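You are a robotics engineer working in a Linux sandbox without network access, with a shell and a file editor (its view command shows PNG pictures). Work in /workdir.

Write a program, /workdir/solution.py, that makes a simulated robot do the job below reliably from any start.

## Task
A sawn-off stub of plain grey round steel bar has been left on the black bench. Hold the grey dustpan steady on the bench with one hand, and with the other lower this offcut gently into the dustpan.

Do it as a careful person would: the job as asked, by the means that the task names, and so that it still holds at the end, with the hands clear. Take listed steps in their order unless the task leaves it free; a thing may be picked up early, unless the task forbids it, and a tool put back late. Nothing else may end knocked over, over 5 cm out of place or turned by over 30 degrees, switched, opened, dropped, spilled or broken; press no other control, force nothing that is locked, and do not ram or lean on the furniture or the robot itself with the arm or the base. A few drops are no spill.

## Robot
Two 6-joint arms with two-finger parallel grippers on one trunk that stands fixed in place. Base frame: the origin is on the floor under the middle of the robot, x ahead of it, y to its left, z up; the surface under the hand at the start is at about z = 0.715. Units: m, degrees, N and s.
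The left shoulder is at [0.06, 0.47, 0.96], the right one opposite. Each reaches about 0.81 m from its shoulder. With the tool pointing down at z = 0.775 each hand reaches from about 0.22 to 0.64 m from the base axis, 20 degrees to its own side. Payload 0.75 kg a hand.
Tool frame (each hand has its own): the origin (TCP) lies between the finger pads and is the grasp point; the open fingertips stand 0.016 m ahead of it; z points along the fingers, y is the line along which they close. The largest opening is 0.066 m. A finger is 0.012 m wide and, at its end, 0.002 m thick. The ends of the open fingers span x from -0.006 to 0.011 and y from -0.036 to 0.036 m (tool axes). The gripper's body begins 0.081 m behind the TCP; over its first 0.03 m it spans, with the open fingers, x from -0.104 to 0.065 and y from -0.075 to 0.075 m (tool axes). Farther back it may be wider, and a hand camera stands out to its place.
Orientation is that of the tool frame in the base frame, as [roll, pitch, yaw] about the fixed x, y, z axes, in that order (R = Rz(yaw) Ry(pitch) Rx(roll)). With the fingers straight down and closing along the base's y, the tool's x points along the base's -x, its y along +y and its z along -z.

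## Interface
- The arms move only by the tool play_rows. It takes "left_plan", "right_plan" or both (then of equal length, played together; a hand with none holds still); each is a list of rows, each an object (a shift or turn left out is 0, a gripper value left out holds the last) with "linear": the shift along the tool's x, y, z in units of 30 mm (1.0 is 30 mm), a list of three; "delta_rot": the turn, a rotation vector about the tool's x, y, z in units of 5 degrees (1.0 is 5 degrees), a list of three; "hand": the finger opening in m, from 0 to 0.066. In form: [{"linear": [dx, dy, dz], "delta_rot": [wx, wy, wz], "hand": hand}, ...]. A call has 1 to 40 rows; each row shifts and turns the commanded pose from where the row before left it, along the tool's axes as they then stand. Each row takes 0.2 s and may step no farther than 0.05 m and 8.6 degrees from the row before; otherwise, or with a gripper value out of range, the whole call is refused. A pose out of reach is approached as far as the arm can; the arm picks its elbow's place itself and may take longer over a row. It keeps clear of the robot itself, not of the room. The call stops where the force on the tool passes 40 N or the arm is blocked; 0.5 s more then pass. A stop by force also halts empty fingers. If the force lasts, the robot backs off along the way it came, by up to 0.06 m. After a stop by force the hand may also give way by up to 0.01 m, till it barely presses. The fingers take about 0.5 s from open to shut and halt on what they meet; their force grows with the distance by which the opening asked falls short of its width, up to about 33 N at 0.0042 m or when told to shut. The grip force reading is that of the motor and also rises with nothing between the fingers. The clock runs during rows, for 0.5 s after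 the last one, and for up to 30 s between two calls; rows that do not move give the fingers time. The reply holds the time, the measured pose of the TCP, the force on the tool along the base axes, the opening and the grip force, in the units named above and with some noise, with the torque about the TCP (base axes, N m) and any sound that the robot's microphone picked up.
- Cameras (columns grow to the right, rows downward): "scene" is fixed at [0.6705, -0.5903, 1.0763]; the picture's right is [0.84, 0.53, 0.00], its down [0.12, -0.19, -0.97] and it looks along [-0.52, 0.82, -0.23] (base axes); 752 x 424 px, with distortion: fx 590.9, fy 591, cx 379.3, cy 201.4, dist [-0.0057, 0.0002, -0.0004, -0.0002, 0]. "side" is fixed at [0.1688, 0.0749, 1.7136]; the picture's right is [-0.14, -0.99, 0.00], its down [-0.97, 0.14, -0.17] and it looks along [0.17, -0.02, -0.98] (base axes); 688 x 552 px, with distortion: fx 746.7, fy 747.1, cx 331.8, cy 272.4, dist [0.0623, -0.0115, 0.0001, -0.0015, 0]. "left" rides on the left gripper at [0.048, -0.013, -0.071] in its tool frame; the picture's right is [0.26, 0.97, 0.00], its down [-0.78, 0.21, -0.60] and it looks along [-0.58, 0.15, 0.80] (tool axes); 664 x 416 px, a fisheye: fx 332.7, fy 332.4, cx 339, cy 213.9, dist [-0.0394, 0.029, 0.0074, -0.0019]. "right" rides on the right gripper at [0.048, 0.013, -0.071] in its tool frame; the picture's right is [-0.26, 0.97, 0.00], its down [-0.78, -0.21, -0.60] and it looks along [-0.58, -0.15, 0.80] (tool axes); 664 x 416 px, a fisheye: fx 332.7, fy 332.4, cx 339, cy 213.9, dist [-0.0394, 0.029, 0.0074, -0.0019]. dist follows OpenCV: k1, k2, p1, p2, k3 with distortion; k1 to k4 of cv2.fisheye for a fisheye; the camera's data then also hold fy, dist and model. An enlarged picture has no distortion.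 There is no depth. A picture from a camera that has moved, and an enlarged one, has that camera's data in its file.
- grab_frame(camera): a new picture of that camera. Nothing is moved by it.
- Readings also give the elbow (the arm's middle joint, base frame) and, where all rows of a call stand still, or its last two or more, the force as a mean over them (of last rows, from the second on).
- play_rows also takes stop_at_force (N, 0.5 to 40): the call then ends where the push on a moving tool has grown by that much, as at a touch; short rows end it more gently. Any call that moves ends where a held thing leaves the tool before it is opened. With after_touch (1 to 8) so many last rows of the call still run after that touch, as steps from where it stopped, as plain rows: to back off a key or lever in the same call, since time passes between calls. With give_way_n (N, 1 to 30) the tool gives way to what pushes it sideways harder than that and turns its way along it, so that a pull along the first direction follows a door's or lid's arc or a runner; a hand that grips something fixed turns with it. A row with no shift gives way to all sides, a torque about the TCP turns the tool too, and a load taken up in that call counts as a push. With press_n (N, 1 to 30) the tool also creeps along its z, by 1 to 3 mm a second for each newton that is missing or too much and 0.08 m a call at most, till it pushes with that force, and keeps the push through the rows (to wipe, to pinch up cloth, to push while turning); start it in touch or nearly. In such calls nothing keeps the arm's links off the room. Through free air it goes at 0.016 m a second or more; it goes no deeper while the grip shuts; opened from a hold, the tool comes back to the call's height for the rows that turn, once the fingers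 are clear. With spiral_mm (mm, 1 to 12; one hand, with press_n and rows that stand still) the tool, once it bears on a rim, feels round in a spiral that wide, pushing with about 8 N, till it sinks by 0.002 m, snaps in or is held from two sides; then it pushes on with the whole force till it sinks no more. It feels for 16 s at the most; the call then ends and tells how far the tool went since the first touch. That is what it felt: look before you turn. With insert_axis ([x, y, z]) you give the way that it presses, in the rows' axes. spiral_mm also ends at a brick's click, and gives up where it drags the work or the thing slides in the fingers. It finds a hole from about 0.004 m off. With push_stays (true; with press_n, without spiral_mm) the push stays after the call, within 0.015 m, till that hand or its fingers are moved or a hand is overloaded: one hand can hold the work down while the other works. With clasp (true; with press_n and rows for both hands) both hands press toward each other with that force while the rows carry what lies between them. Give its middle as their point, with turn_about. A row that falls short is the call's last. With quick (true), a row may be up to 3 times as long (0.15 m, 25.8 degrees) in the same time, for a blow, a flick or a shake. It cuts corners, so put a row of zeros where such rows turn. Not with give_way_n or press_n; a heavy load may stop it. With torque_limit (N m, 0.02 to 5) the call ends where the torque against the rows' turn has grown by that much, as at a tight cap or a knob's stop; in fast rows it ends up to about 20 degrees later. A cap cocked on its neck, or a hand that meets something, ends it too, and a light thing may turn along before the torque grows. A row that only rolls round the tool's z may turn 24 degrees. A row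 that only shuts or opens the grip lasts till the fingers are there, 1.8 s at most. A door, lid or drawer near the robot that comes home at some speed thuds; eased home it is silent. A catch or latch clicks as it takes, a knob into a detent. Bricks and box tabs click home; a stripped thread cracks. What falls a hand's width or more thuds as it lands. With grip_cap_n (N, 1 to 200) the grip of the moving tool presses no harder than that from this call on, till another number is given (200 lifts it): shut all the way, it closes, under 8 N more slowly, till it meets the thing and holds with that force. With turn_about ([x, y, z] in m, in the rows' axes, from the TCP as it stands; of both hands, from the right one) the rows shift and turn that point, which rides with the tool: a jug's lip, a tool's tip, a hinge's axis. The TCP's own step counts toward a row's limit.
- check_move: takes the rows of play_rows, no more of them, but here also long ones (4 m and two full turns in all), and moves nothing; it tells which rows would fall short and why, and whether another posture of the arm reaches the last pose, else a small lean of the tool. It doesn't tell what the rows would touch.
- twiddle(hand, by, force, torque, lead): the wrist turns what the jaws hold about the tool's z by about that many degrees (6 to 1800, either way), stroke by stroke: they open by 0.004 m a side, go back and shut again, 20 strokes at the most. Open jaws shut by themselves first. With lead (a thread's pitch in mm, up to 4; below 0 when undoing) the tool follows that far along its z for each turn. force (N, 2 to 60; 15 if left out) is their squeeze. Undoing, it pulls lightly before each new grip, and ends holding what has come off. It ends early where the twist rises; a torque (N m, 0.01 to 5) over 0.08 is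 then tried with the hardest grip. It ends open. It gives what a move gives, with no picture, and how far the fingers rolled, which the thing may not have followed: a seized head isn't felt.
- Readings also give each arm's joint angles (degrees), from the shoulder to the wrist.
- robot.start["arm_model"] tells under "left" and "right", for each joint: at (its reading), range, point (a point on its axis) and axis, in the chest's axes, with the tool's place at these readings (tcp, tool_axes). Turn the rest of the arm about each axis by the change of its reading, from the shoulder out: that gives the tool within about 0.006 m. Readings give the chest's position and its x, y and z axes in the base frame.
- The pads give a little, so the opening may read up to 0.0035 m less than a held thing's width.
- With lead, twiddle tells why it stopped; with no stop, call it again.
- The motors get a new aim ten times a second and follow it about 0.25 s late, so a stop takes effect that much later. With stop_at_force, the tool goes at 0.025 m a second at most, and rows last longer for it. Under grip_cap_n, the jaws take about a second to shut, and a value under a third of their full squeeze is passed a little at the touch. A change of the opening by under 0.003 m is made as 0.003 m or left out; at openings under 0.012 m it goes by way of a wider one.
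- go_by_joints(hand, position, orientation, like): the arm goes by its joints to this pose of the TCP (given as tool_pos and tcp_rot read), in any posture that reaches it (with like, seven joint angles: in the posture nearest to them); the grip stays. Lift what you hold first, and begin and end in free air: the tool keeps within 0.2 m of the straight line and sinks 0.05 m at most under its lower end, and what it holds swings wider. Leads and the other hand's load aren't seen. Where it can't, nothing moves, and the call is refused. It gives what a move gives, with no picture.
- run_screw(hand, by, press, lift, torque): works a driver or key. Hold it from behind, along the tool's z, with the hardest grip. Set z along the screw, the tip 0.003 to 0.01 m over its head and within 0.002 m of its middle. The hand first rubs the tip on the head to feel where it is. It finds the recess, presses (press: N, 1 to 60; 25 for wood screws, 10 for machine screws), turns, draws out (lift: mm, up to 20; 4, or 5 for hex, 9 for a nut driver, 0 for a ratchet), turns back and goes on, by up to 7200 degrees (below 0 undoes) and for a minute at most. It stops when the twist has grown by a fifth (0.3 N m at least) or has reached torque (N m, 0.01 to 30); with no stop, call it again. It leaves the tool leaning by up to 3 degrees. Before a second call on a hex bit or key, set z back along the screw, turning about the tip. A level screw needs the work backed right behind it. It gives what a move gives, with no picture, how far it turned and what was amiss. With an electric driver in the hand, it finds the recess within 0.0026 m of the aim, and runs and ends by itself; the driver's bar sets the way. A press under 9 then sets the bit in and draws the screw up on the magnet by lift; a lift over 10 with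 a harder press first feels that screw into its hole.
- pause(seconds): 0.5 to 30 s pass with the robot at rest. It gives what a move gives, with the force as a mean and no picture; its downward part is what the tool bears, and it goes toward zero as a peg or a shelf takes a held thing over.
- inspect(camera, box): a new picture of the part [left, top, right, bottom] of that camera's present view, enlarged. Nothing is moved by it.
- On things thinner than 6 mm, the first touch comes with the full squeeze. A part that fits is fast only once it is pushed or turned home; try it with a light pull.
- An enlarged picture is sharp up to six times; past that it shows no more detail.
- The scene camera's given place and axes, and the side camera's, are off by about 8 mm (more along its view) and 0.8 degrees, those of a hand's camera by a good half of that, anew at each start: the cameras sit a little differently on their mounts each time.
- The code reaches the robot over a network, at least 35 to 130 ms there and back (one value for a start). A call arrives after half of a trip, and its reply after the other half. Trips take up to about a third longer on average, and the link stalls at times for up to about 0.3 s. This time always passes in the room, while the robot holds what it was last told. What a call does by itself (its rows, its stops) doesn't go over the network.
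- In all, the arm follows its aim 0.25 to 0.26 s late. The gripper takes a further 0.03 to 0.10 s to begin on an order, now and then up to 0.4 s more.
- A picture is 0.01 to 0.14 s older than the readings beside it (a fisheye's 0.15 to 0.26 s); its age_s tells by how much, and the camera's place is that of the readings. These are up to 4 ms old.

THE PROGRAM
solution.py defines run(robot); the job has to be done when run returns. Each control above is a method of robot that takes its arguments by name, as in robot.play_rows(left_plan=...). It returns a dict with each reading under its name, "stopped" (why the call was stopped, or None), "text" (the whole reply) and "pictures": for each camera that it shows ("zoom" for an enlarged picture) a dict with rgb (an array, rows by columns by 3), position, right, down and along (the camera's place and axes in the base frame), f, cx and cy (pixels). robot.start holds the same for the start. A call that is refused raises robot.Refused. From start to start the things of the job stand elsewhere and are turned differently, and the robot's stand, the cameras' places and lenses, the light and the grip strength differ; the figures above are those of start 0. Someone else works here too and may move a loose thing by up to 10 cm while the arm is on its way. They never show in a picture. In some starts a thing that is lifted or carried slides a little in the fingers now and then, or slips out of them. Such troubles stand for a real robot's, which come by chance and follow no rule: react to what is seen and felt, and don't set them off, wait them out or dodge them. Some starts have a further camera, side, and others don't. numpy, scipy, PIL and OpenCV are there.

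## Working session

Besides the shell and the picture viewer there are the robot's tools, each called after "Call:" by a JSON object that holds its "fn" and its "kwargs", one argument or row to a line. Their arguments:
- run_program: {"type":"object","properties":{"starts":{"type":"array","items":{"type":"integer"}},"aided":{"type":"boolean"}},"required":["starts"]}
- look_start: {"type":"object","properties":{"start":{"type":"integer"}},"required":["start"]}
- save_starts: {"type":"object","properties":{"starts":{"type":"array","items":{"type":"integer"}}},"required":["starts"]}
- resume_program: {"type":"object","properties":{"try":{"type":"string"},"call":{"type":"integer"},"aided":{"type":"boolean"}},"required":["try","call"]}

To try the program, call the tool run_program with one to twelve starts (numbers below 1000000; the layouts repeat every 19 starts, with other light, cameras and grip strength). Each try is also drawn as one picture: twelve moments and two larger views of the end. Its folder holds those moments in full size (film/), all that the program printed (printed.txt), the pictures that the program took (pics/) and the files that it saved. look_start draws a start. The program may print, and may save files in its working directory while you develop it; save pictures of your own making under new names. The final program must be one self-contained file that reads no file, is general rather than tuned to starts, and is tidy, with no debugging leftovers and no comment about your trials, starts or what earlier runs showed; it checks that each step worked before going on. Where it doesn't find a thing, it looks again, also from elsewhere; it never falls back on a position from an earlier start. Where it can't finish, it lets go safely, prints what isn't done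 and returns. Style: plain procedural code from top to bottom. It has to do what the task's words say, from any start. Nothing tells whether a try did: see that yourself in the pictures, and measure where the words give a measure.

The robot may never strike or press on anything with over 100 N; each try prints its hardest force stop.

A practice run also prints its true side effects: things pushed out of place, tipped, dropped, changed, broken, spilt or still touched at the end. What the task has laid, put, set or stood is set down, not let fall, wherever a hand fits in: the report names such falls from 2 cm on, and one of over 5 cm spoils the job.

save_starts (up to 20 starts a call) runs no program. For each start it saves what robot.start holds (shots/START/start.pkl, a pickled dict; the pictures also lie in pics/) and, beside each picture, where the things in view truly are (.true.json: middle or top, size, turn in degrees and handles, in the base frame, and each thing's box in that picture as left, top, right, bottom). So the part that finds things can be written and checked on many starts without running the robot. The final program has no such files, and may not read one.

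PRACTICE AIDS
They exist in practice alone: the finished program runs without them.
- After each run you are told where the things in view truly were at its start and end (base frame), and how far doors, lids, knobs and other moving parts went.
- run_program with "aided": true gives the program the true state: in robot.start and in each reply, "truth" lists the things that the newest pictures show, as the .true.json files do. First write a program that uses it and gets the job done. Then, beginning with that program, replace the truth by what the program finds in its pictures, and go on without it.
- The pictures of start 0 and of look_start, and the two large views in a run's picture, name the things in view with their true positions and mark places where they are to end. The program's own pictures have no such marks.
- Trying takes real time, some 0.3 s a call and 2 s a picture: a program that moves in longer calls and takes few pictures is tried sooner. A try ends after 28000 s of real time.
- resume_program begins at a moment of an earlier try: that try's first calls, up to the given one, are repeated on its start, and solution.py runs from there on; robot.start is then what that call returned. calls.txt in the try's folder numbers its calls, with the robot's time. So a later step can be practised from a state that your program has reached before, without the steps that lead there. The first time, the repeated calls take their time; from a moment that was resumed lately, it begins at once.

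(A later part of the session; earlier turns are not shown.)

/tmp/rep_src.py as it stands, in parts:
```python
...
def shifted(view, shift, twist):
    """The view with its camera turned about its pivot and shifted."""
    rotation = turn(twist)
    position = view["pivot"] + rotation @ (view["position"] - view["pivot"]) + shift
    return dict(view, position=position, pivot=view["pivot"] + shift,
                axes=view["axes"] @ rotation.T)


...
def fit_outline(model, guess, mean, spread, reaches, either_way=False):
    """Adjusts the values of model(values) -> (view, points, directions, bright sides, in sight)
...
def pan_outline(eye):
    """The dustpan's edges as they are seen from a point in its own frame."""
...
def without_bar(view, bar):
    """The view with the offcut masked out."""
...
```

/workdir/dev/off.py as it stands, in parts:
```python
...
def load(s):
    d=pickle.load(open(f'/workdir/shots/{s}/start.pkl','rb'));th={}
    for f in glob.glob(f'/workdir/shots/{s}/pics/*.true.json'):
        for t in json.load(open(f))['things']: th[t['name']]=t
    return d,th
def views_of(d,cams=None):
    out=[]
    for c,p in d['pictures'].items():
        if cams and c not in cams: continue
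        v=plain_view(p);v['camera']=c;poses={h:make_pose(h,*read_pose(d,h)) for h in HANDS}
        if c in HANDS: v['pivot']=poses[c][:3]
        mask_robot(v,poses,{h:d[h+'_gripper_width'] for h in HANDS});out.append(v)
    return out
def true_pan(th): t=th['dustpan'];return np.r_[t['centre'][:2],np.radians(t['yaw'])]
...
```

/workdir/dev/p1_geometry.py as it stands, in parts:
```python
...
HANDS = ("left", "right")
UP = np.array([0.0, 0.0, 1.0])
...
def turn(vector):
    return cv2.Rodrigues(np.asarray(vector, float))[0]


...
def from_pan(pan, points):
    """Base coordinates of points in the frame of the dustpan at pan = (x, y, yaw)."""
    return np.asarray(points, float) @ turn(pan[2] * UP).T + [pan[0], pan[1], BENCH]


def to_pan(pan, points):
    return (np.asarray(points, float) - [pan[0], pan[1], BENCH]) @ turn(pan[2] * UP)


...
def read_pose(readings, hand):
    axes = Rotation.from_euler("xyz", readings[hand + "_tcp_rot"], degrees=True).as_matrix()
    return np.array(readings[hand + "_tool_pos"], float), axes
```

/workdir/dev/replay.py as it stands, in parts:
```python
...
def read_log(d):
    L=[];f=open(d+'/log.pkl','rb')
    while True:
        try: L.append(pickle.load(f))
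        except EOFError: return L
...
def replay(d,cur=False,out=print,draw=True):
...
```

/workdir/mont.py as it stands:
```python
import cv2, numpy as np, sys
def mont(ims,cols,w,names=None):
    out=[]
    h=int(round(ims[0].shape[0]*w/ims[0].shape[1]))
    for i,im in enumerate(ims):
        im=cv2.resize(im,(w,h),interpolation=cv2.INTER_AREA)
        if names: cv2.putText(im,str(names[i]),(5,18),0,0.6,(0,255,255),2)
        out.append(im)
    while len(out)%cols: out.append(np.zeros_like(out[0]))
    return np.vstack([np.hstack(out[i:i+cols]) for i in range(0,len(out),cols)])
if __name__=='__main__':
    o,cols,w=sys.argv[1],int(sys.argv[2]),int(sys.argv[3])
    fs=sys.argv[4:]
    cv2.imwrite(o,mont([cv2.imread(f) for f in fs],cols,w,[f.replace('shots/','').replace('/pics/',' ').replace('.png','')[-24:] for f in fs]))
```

```bash
cd /workdir/dev; LO=24 python3 replay.py 008_start4 | cut -c1-170 | grep -v "search_pan" | head -24; cp ../v/b.jpg ../v/a.jpg; echo; LO=38 HI=62 python3 replay.py 008_start6 | cut -c1-170 | grep -v "search_pan\|steer"
```

```text
25 fingers left (0.0, 12) 0.0255 9.2
25 HOLD_PAN True t 41.9
26 travel right True [ 290.5 -302.4  848.1  120.    38.     0. ] maxcost 0.0 0.3s err [ 2.6 -4.2  0.8 -3.9 -0.6  2.1]
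27   fit_pan right d [-34.3  -7.9  -0.3] rise -0.6 tilt [1.  0.8] m 0.68 s 0.33 | T bar 261,-244 t0 z0 pan 352,231 y176 t0 z0,64
27   fit_bar right d [15.  -9.  -7.4] axis [-1.2  3.3] m 0.94 s 0.80 z 737.6 | T bar 261,-244 t0 z0 pan 352,231 y176 t0 z0,64
28  steer right True [ 287.  -279.4  800.8  120.    38.     0. ] miss [-0.3  0.  -1.5 -0.  -0.  -0.2]
29   fit_pan right None
29   fit_bar right None | T bar 333,-218 t0 z0 pan 352,231 y176 t0 z0,64
29 PICK_BAR False t 51.7
30 PRINT carry failed
31 travel right True [ 250.  -200.  1020.     0.    -9.7   -0. ] maxcost 0.1 0.2s err [ 2.6 -4.2  8.2 -3.9 -0.6  2.1]
34 search_bar 0.8s (False,) (array([ 294.6, -215.7,  745. ]), array([0., 0., 1.]), np.float64(0.75)) | T bar 333,-218 t0 z0 pan 353,231 y177 t0 z0,64
34 SURVEY True t 61.4
34 plan 0.5s cost 1.40 right hold [-83.    0.   45.1 180.    0.  -15. ] pick [100.  38.   0.] spot [40. 60. 44.] 71
35 travel right True [ 306.4 -282.3  848.1  100.    38.     0. ] maxcost 0.0 0.2s err [ 2.6 -4.2  8.2 -3.9 -0.6  2.1]
36   fit_pan right None
36   fit_bar right None | T bar 333,-218 t0 z0 pan 353,231 y177 t0 z0,64
36 PICK_BAR False t 70.4
36 PRINT carry failed
37 travel right True [ 250.  -200.  1020.     0.    -9.7   -0. ] maxcost 0.0 0.2s err [ 2.6 -4.2  8.2 -3.9 -0.6  2.1]
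40 search_bar 0.8s (False,) (array([ 293.9, -215.5,  745. ]), array([0., 0., 1.]), np.float64(0.74)) | T bar 333,-218 t0 z0 pan 353,231 y177 t0 z0,64
40 SURVEY True t 77.4
40 plan 0.5s cost 1.40 right hold [-83.    0.   45.1 180.    0.  -15. ] pick [100.  38.   0.] spot [40. 60. 44.] 71
41 travel right True [ 305.6 -282.2  848.1  100.    38.     0. ] maxcost 0.0 0.3s err [ 2.6 -4.2  8.2 -3.9 -0.6  2.1]

39   fit_bar right None | T bar 350,-28 t1 z38 pan 333,83 y68 t0 z0,64
39   fit_pan right d [23.1 -5.3  0.3] rise -0.9 tilt [ 0.9 -1.7] m 0.63 s 0.37 | T bar 350,-28 t1 z38 pan 333,83 y68 t0 z0,64
39  load True [ 7.9  0.  14. ] [-24.1   0.4] foot 53.1 inpan [-98.3 -55.1] err [-16.5   4.9  -2.5  -1.1  -3.7   3. ]
41   fit_bar right None | T bar 383,63 t1 z50 pan 333,83 y68 t0 z0,64
41   fit_pan right d [-5.1 -0.2  0.5] rise 0.0 tilt [-0.4  0.1] m 0.92 s 0.27 | T bar 383,63 t1 z50 pan 333,83 y68 t0 z0,64
41  load True [ 7.9  0.  14. ] [-24.1   0.4] foot 65.7 inpan [  0.3 -52.7] err [-11.5   4.6  -2.5  -1.5  -3.6   2.5]
43   fit_bar right None | T bar 357,88 t1 z49 pan 333,83 y68 t0 z0,64
43   fit_pan right d [-0.4 -4.4 -0.1] rise 2.8 tilt [-0.5 -0.2] m 0.86 s 0.32 | T bar 357,88 t1 z49 pan 333,83 y68 t0 z0,64
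43  load True [ 7.9  0.  14. ] [-24.1   0.4] foot 64.5 inpan [ 16.  -18.8] err [-11.1   9.    0.2  -1.9  -3.8   2.6]
43 CARRY_BAR True t 75.9
44    low foot 48.1 F [-1.95, -3.86, -1.02]
45    low foot 36.2 F [2.66, 4.36, -0.51]
46    low foot 23.7 F [-1.99, -4.65, -1.08]
47    low foot 19.7 F [-1.86, -4.32, -0.95]
48    low foot 18.9 F [-0.7, -1.55, 0.25]
49    low foot 18.9 F [-3.78, -7.36, 2.52]
49 LOWER_BAR False t 86.2
50    low foot 18.5 F [-9.5, -17.84, 5.92]
51    low foot 18.4 F [-2.9, -5.67, 6.83]
52    low foot 18.3 F [-7.32, -13.88, 9.76]
53    low foot 18.1 F [-12.05, -22.15, 12.01]
54    low foot 17.8 F [-6.21, -12.09, 13.97]
55    low foot 17.5 F [-10.78, -20.89, 17.01]
55 LOWER_BAR False t 94.4
56 fingers right (0.066,) 0.066 0.0
57 PRINT carry failed
58 travel right True [ 250.  -200.  1020.     0.    -9.7   -0. ] maxcost 0.2 0.2s err [-11.1   9.    0.2  -1.9  -3.8   2.6]
61 search_bar 0.8s (False,) None | T bar 361,99 t1 z3 pan 333,84 y68 t0 z0,64
62 travel right True [ 330.  -360.  1020.    74.5    0.    -0. ] maxcost 0.0 0.2s err [-8.8  4.4 -0.1 -3.  -3.   1.5]
```

```bash
cd /workdir/dev; for s in 10 9; do LO=12 HI=60 python3 replay.py 008_start$s | cut -c1-170 | grep "fit_pan\|plan\|fingers\|steer left"; done
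```

```text
12 plan 2.4s cost 2.01 right hold [  55.  -120.8   24.1    0.   -15.     0. ] pick [90. 32.  0.] spot [40. 60. 44.] 64
14   fit_pan left d [0.4 3.7 0.3] rise 6.6 tilt [0.2 0.6] m 0.92 s 0.49 | T bar 307,-176 t0 z0 pan 382,124 y113 t0 z0,64
20  steer left True [467.8 243.4 791.1 112.7 -15.    0. ] miss [ 0.5 -0.3  0.3 -0.2  0.1 -0.1]
21   fit_pan left d [ 1.6 -1.3  1. ] rise 0.6 tilt [ 0.  -0.5] m 0.91 s 0.25 | T bar 307,-176 t0 z0 pan 382,124 y113 t0 z0,64
23  steer left True [472.6 231.7 742.8 113.8 -15.    0. ] miss [-1.4  1.  -0.5 -0.1  0.3  0.3]
24   fit_pan left d [0.7 0.3 0.9] rise 0.0 tilt [ 0.1 -0.3] m 0.93 s 0.19 | T bar 307,-176 t0 z0 pan 382,124 y113 t0 z0,64
27  steer left True [471.6 233.4 742.8 114.7 -15.    0. ] miss [ 0.5 -0.5  1.2 -0.2 -0.1 -0.3]
31 fingers left (0.0, 12) 0.0028 13.9
33   fit_pan right d [ 2.1 -0.7  1.8] rise 5.6 tilt [-0.1 -2. ] m 0.73 s 0.92 | T bar 307,-176 t0 z0 pan 391,123 y115 t0 z0,64
36   fit_pan right None
38   fit_pan right None
40 fingers right (0.0,) 0.044 33.2
43   fit_pan right None
46   fit_pan right None
48   fit_pan right d [5.7 4.5 1.7] rise -5.5 tilt [-0.3 -0.3] m 0.70 s 0.36 | T bar 332,8 t0 z58 pan 390,123 y115 t0 z0,64
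50   fit_pan right d [-3.3  0.5 -0.2] rise 0.9 tilt [-0.8  0.7] m 0.93 s 0.42 | T bar 321,108 t0 z59 pan 390,123 y115 t0 z0,64
52   fit_pan right d [0.1 0.7 0.2] rise -0.8 tilt [-0.5  0.1] m 0.85 s 0.30 | T bar 319,136 t2 z41 pan 390,123 y115 t0 z0,64
12 plan 0.9s cost 1.39 right hold [-110.5    0.    47.7  180.   -15.     0. ] pick [90. 38.  0.] spot [ 70. -40.  44.] 61
14   fit_pan left d [14.3 -2.2  1.4] rise 0.3 tilt [-0.2  1.3] m 0.81 s 0.28 | T bar 307,-156 t0 z0 pan 410,216 y-97 t0 z0,64
15  steer left True [440.2 340.4 814.8  85.  -15.    0. ] miss [-2.1  0.3 -0.5 -0.3 -0.1 -0.2]
16   fit_pan left d [-2.1  1.5  0.2] rise -1.7 tilt [-0.5  1. ] m 0.80 s 0.36 | T bar 307,-156 t0 z0 pan 410,216 y-97 t0 z0,64
18  steer left True [436.6 329.  766.5  85.2 -15.    0. ] miss [ 0.7  1.   0.6  0.2  0.  -0. ]
19   fit_pan left d [0.6 2.9 0.5] rise -0.5 tilt [-0.3  0.5] m 0.71 s 0.31 | T bar 307,-156 t0 z0 pan 410,216 y-97 t0 z0,64
26  steer left True [436.1 331.9 766.5  85.7 -15.    0. ] miss [-3.1  0.8 -2.2  0.   0.1  0.5]
30 fingers left (0.0, 12) 0.022 9.7
32   fit_pan right d [15.1 22.3 -4.9] rise -1.3 tilt [-0.6  1. ] m 0.80 s 0.63 | T bar 307,-156 t0 z0 pan 413,216 y-98 t0 z0,64
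34   fit_pan right d [13.9 16.  -4. ] rise -6.2 tilt [ 0.5 -0.5] m 0.70 s 0.54 | T bar 307,-156 t0 z0 pan 413,216 y-98 t0 z0,64
36   fit_pan right None
39 fingers right (0.0,) 0.0438 32.3
42   fit_pan right d [12.2  1.4 -2.7] rise -2.0 tilt [-0.7  0.5] m 0.77 s 0.18 | T bar 301,-163 t3 z25 pan 414,215 y-98 t0 z0,64
45   fit_pan right None
47   fit_pan right d [ 9.1 26.4 -4.5] rise -3.9 tilt [-1.7  0. ] m 0.93 s 0.35 | T bar 347,51 t0 z18 pan 414,215 y-98 t0 z0,64
49   fit_pan right d [2.1 1.2 1.2] rise -0.4 tilt [ 0.1 -0.8] m 0.97 s 0.30 | T bar 366,148 t2 z24 pan 414,216 y-98 t0 z0,64
59 fingers right (0.066,) 0.0658 0.1
```

```bash
cd /workdir/dev; LO=24 HI=44 python3 replay.py 008_start6 | cut -c1-170 | grep -v "search_pan\|steer" | head -16; python3 - <<'EOF'
import cv2,numpy as np
a=cv2.imread('../v/a.jpg');b=cv2.imread('../v/b.jpg');cv2.imwrite('../v/b.jpg',np.vstack([a,b]))
EOF
LO=0 HI=34 python3 - <<'EOF'
from replay import *
replay('/workdir/runs/008_start4',False,lambda *a:print(*a) if len(a)>1 and ('search' in a[1] or 'mount' in a[1]) and a[0]<36 else 0,False)
EOF
```

```text
24 fingers left (0.0, 12) 0.0027 12.5
24 HOLD_PAN True t 43.4
25 travel right True [ 279.8 -218.   860.9  130.    25.     0. ] maxcost 0.0 0.3s err [ 7.2 -0.4 -0.6 -2.6 -3.1  3.3]
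26   fit_pan right d [25.8 -2.6 -0.5] rise -1.9 tilt [0.7 1.1] m 0.86 s 0.45 | T bar 249,-179 t0 z0 pan 333,83 y68 t0 z0,64
26   fit_bar right d [11.   6.8 -0.4] axis [ 0.1 -0.3] m 0.93 s 1.00 z 744.6 | T bar 249,-179 t0 z0 pan 333,83 y68 t0 z0,64
28   fit_pan right None
28   fit_bar right d [ 1.1 -1.5 -0.4] axis [0.2 0.1] m 0.88 s 1.00 z 744.6 | T bar 249,-179 t0 z0 pan 333,83 y68 t0 z0,64
30   fit_pan right None
30   fit_bar right d [ 0.8 -0.8 -0. ] axis [0.1 0.2] m 0.81 s 1.00 z 745.0 | T bar 249,-179 t0 z0 pan 333,83 y68 t0 z0,64
31 fingers right (0.0,) 0.044 25.2
31 PICK_BAR True t 57.2
34   fit_bar right None | T bar 248,-184 t1 z6 pan 333,83 y68 t0 z0,64
34   fit_pan right None
34  load True [ 7.9  0.  14. ] [-24.1   0.4] foot 23.2 inpan [-272.6  -43.6] err [ 7.2 -0.4 -1.7 -1.9 -2.   3.3]
37   fit_bar right None | T bar 314,-139 t1 z18 pan 333,83 y68 t0 z0,64
37   fit_pan right None
0 search_pan 1.0s [('scene', [342.0, 228.0, 177.0], 0.79, 1.0), ('right', [352.0, 242.0, 174.0], 0.87, 0.41), ('side', [344.0, 234.0, 176.0], 0.96, 0.85)]
6 search_pan 1.1s [('scene', [343.0, 234.0, 176.0], 0.79, 1.0), ('right', [340.0, 228.0, 177.0], 0.84, 0.77), ('left', [351.0, 240.0, 172.0], 0.95, 0.56), ('side', [343.0, 231.0, 176.0], 0.98, 0.46)]
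6 mount 0.0s [-8.9  4.8  9.2  0.  -0.1 -0. ]
6 mount 0.0s [-1.7 -4.3 -2.1  0.1 -0.1 -0.2]
12 search_pan 1.0s [('scene', [343.0, 234.0, 176.0], 0.8, 1.0), ('left', [350.0, 226.0, 177.0], 0.96, 0.97), ('side', [344.0, 232.0, 176.0], 0.95, 0.37)]
12 search_bar 1.1s (False,) (array([ 256.7, -243.8,  745. ]), array([0., 0., 1.]), np.float64(1.02)) | T bar 261,-244 t0 z0 pan 352,231 y176 t0 z0,64
34 search_pan 0.8s [('scene', [347.0, 229.0, 177.0], 0.83, 0.74), ('side', [347.0, 229.0, 177.0], 0.97, 0.51)]
34 search_bar 0.9s (False,) (array([ 294.6, -215.7,  745. ]), array([0., 0., 1.]), np.float64(0.75)) | T bar 333,-218 t0 z0 pan 353,231 y177 t0 z0,64
```

View /workdir/v/b.jpg

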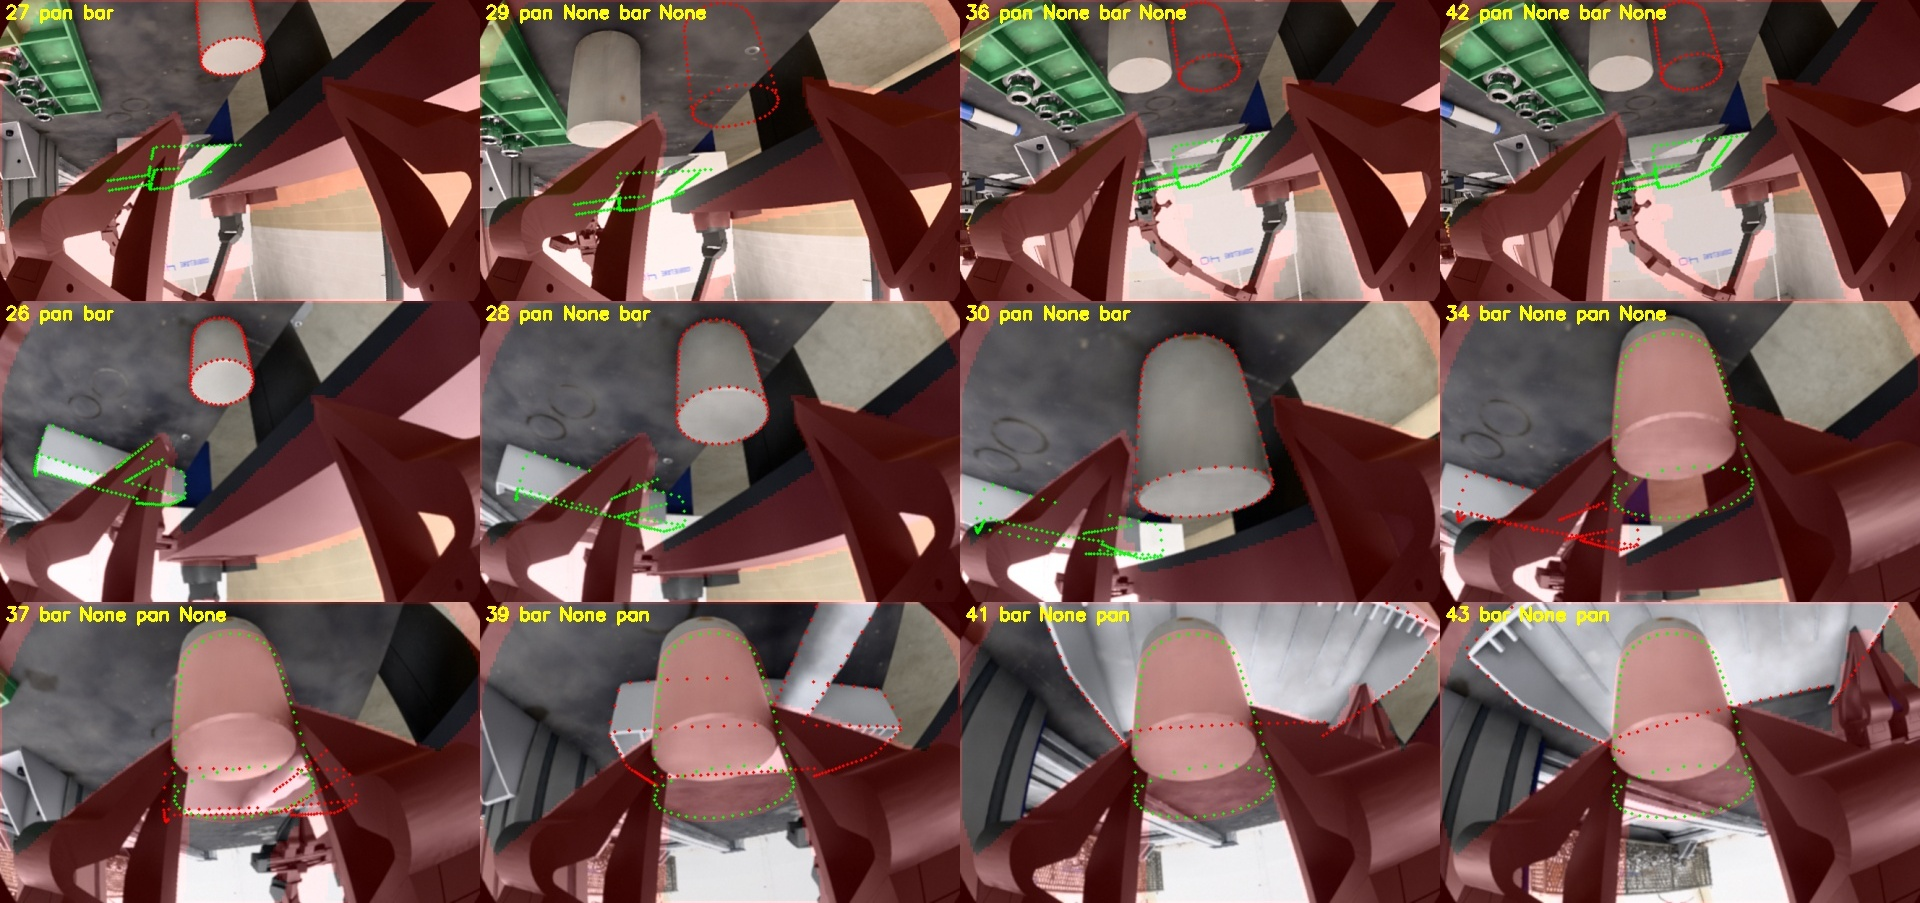

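```bash
cd /workdir/dev; cat > t8.py <<'EOF'
# per-view 6-dof hand camera error against the true pan + bar  -> /tmp/err.pkl
from off import *
from replay import read_log,replay
out={}
for d in sorted(glob.glob('/workdir/runs/00[78]_*')):
    L=read_log(d);T={};rows=[];last={}
    for i,(n,k,r) in enumerate(L):
        if 'left_tool_pos' in r: rd=r
        for t in r.get('truth',[]): T[t['name']]=t
        for c,p in r['pictures'].items():
            if c not in HANDS: continue
            v=views_of(dict(rd,pictures={c:p}))[0];pan=true_pan(T);b={'middle':np.array(T['steel blank']['centre']),'axis':UP}
            v=without_bar(v,b) if np.linalg.norm(b['middle']-v['position'])<.1 else v
            def model(x):
                cam=shifted(v,x[:3],x[3:]);pts,di,br,fc=pan_outline(to_pan(pan,cam['position']));S=turn(pan[2]*UP).T
                return cam,from_pan(pan,pts),di@S,br@S,fc
            rng=np.random.default_rng(0);sp=np.array([.015]*3+[.06]*3)
            G=[last.get(c,np.zeros(6))+rng.normal(size=6)*sp*.4*(j>0) for j in range(10)]
            f=max((fit_outline(model,g,np.zeros(6),sp,(16,10,6,3.5,2,1.4)) for g in G),key=lambda f:f[1]*min(f[2],.5))
            if f[1]>.72 and f[2]>.33:
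                last[c]=f[0];rows.append(dict(i=i,hand=c,err=f[0],m=f[1],s=f[2],q=rd[c+'_joint angles'],pose=read_pose(rd,c),w=rd[c+'_gripper_width'],F=rd.get(c+'_mean force'),cam=v['position']))
    out[d]=(rows,L[0][2]['arm_model'])
pickle.dump(out,open('/tmp/err.pkl','wb'))
EOF
time python3 t8.py
cat > t9.py <<'EOF'
from off import *
E=pickle.load(open('/tmp/err.pkl','rb'))
def jac(model,q,tcp):
    P=np.array(model['point'])+[0,0,.96];A=np.array(model['axis']);J=[]
    for j,dq in enumerate(np.radians(np.subtract(q,model['at']))):
        R=turn(A[j]*dq);P[j+1:]=P[j]+(P[j+1:]-P[j])@R.T;A[j+1:]=A[j+1:]@R.T
    return np.c_[np.cross(A,tcp-P),A][[0,1,3,4,5,6]].T
sc=np.array([1000]*3+[57.3]*3);I=np.eye(3);Z=0*I
def skew(v): return np.cross(I,v)
res={};par={}
for d,(rows,am) in E.items():
    for h in HANDS:
        rr=[r for r in rows if r['hand']==h and r['w']>.06]
        if len(rr)<4: continue
        def blocks(r):
            p,R=r['pose']
            return dict(world=np.diag([.01]*3+[.05]*3),joint=jac(am[h],r['q'],p)*.03,tool=np.block([[R*.004,Z],[Z,R*.04]]),mount=np.block([[R*.003,skew(r['cam']-p)@R*.005],[Z,R*.005]]),yaw=np.r_[np.cross(UP,p-[.35,.15,0]),UP][:,None]*.005)
        for combo in('world mount','tool yaw','joint mount yaw','world tool','joint tool yaw'):
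            A=np.vstack([np.hstack([blocks(r)[b] for b in combo.split()]) for r in rr]);y=np.concatenate([r['err'] for r in rr]);w=np.tile([1/.0015]*3+[1/.006]*3,len(rr))
            x=np.linalg.solve((A.T*w*w)@A+np.eye(A.shape[1]),(A.T*w*w)@y);res.setdefault(combo,[]).append((y-A@x).reshape(-1,6)*sc)
            if combo=='joint mount yaw': print(d[-8:],h,len(rr),'dq',x[:6]*.03*57.3,'mount',x[6:9]*3,'rms',np.sqrt((res[combo][-1]**2).mean(0)))
for c,r in res.items(): print(c,np.round(np.sqrt((np.vstack(r)**2).mean(0)),2).tolist())
EOF
python3 t9.py
```

```text
7_start0 left 7 dq [-0.8  0.2 -0.5  2.   0.6  0.5] mount [-0.8 -1.6  2.7] rms [4.1 3.3 2.  0.7 0.8 0.2]
7_start0 right 5 dq [ 1.   0.5 -0.5 -2.1 -0.5  0.5] mount [2.7 0.3 0.2] rms [1.3 1.  1.  0.2 0.2 0.2]
7_start1 left 4 dq [-0.9 -0.5  0.8  2.1  0.1 -1.9] mount [-3.7  0.4  1.4] rms [0.9 1.3 1.  0.2 0.2 0.1]
7_start1 right 5 dq [ 1.1 -0.1  0.  -1.6 -1.5  0.9] mount [-0.2 -0.4  0.2] rms [1.  0.4 1.1 0.2 0.1 0.1]
7_start7 left 4 dq [-1.   0.3 -0.5  0.9  1.2 -0.2] mount [-0.8 -0.5 -0.6] rms [0.6 0.7 0.6 0.2 0.1 0.3]
7_start7 right 7 dq [ 0.1  0.2  0.2  1.3 -0.6 -1.6] mount [-0.8  0.7  1.2] rms [1.8 1.3 1.3 0.2 0.1 0.4]
_start10 left 5 dq [ 0.3 -0.1 -0.4  0.1  0.1  5.6] mount [ 3.2  1.3 -0.3] rms [0.7 1.5 2.6 0.4 0.2 0.3]
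_start10 right 4 dq [-0.7  0.8 -0.2  0.3  0.1 -3.1] mount [-0.4 -1.2  2.9] rms [2.6 0.8 0.9 0.2 0.1 0.4]
8_start2 left 7 dq [-0.6 -0.1  0.   2.9 -0.9 -4. ] mount [ 5.  -2.3  0. ] rms [0.5 1.1 0.4 0.8 0.6 0.1]
8_start2 right 6 dq [-0.3 -0.4  0.1  2.6 -0.1  0.2] mount [-0.1 -2.2 -4.5] rms [1.1 2.2 1.7 0.4 0.2 0.1]
8_start3 left 6 dq [ 0.7  0.5 -0.3 -1.9 -0.4  4.7] mount [-0.9  0.2  2.5] rms [0.7 0.8 0.5 0.2 0.3 0.1]
8_start3 right 5 dq [ 0.3  0.5 -0.1  0.4 -0.8 -0.9] mount [-2.   4.5 -0.6] rms [0.5 0.6 1.5 0.1 0.1 0.1]
8_start4 left 5 dq [-0.7 -0.7  1.1  2.7 -3.   2.7] mount [-3.7  3.6  6.8] rms [2.5 2.4 1.2 0.8 0.4 0.2]
8_start4 right 6 dq [-0.5  2.8 -3.7 -2.   3.7 -2.3] mount [ 3.5 -2.4  2.5] rms [ 5.2  3.2 15.5  2.4  0.6  1.1]
8_start5 left 5 dq [-0.2  0.6 -1.5 -1.6  3.6  1.5] mount [ 4.1 -1.3 -2.5] rms [0.8 1.1 2.1 0.5 0.2 0.2]
8_start5 right 7 dq [-1.4  0.6  0.   3.2  1.4  1.4] mount [ 2.6 -0.2 -2.6] rms [1.6 0.7 1.7 0.1 0.1 0.3]
8_start6 left 4 dq [-1.3 -0.4  0.2  1.8  1.6 -2.3] mount [-2.4 -0.3 -1.8] rms [0.9 1.1 1.  0.1 0.1 0.2]
8_start6 right 8 dq [ 1.9  0.2 -0.4 -3.6  0.2  0.1] mount [2.1 6.3 3.5] rms [6.  5.7 4.4 0.3 0.5 1.2]
8_start8 left 7 dq [-0.5  0.9 -0.6 -0.2  1.8 -3.5] mount [ 3.7 -3.3  0.1] rms [0.9 0.5 1.6 0.4 0.4 0.2]
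8_start8 right 5 dq [ 2.4  0.1 -0.6 -3.5 -1.6 -2.5] mount [-2.4  1.3  8.1] rms [2.1 1.2 2.2 0.1 0.1 0.2]
8_start9 left 5 dq [ 2.  -1.2  1.1 -3.5 -0.9  4.2] mount [-8.9 -3.1  2.1] rms [3.6 5.1 1.6 0.9 0.5 0.2]
world mount [2.64, 2.42, 4.21, 0.88, 0.54, 0.84]
tool yaw [3.06, 3.05, 4.25, 1.5, 1.09, 1.0]
joint mount yaw [2.61, 2.38, 3.95, 0.69, 0.36, 0.45]
world tool [2.61, 2.42, 4.2, 0.73, 0.33, 0.79]
joint tool yaw [2.62, 2.33, 3.96, 0.66, 0.35, 0.45]
real	0m56.556s
user	1m18.443s
sys	0m0.207s
```

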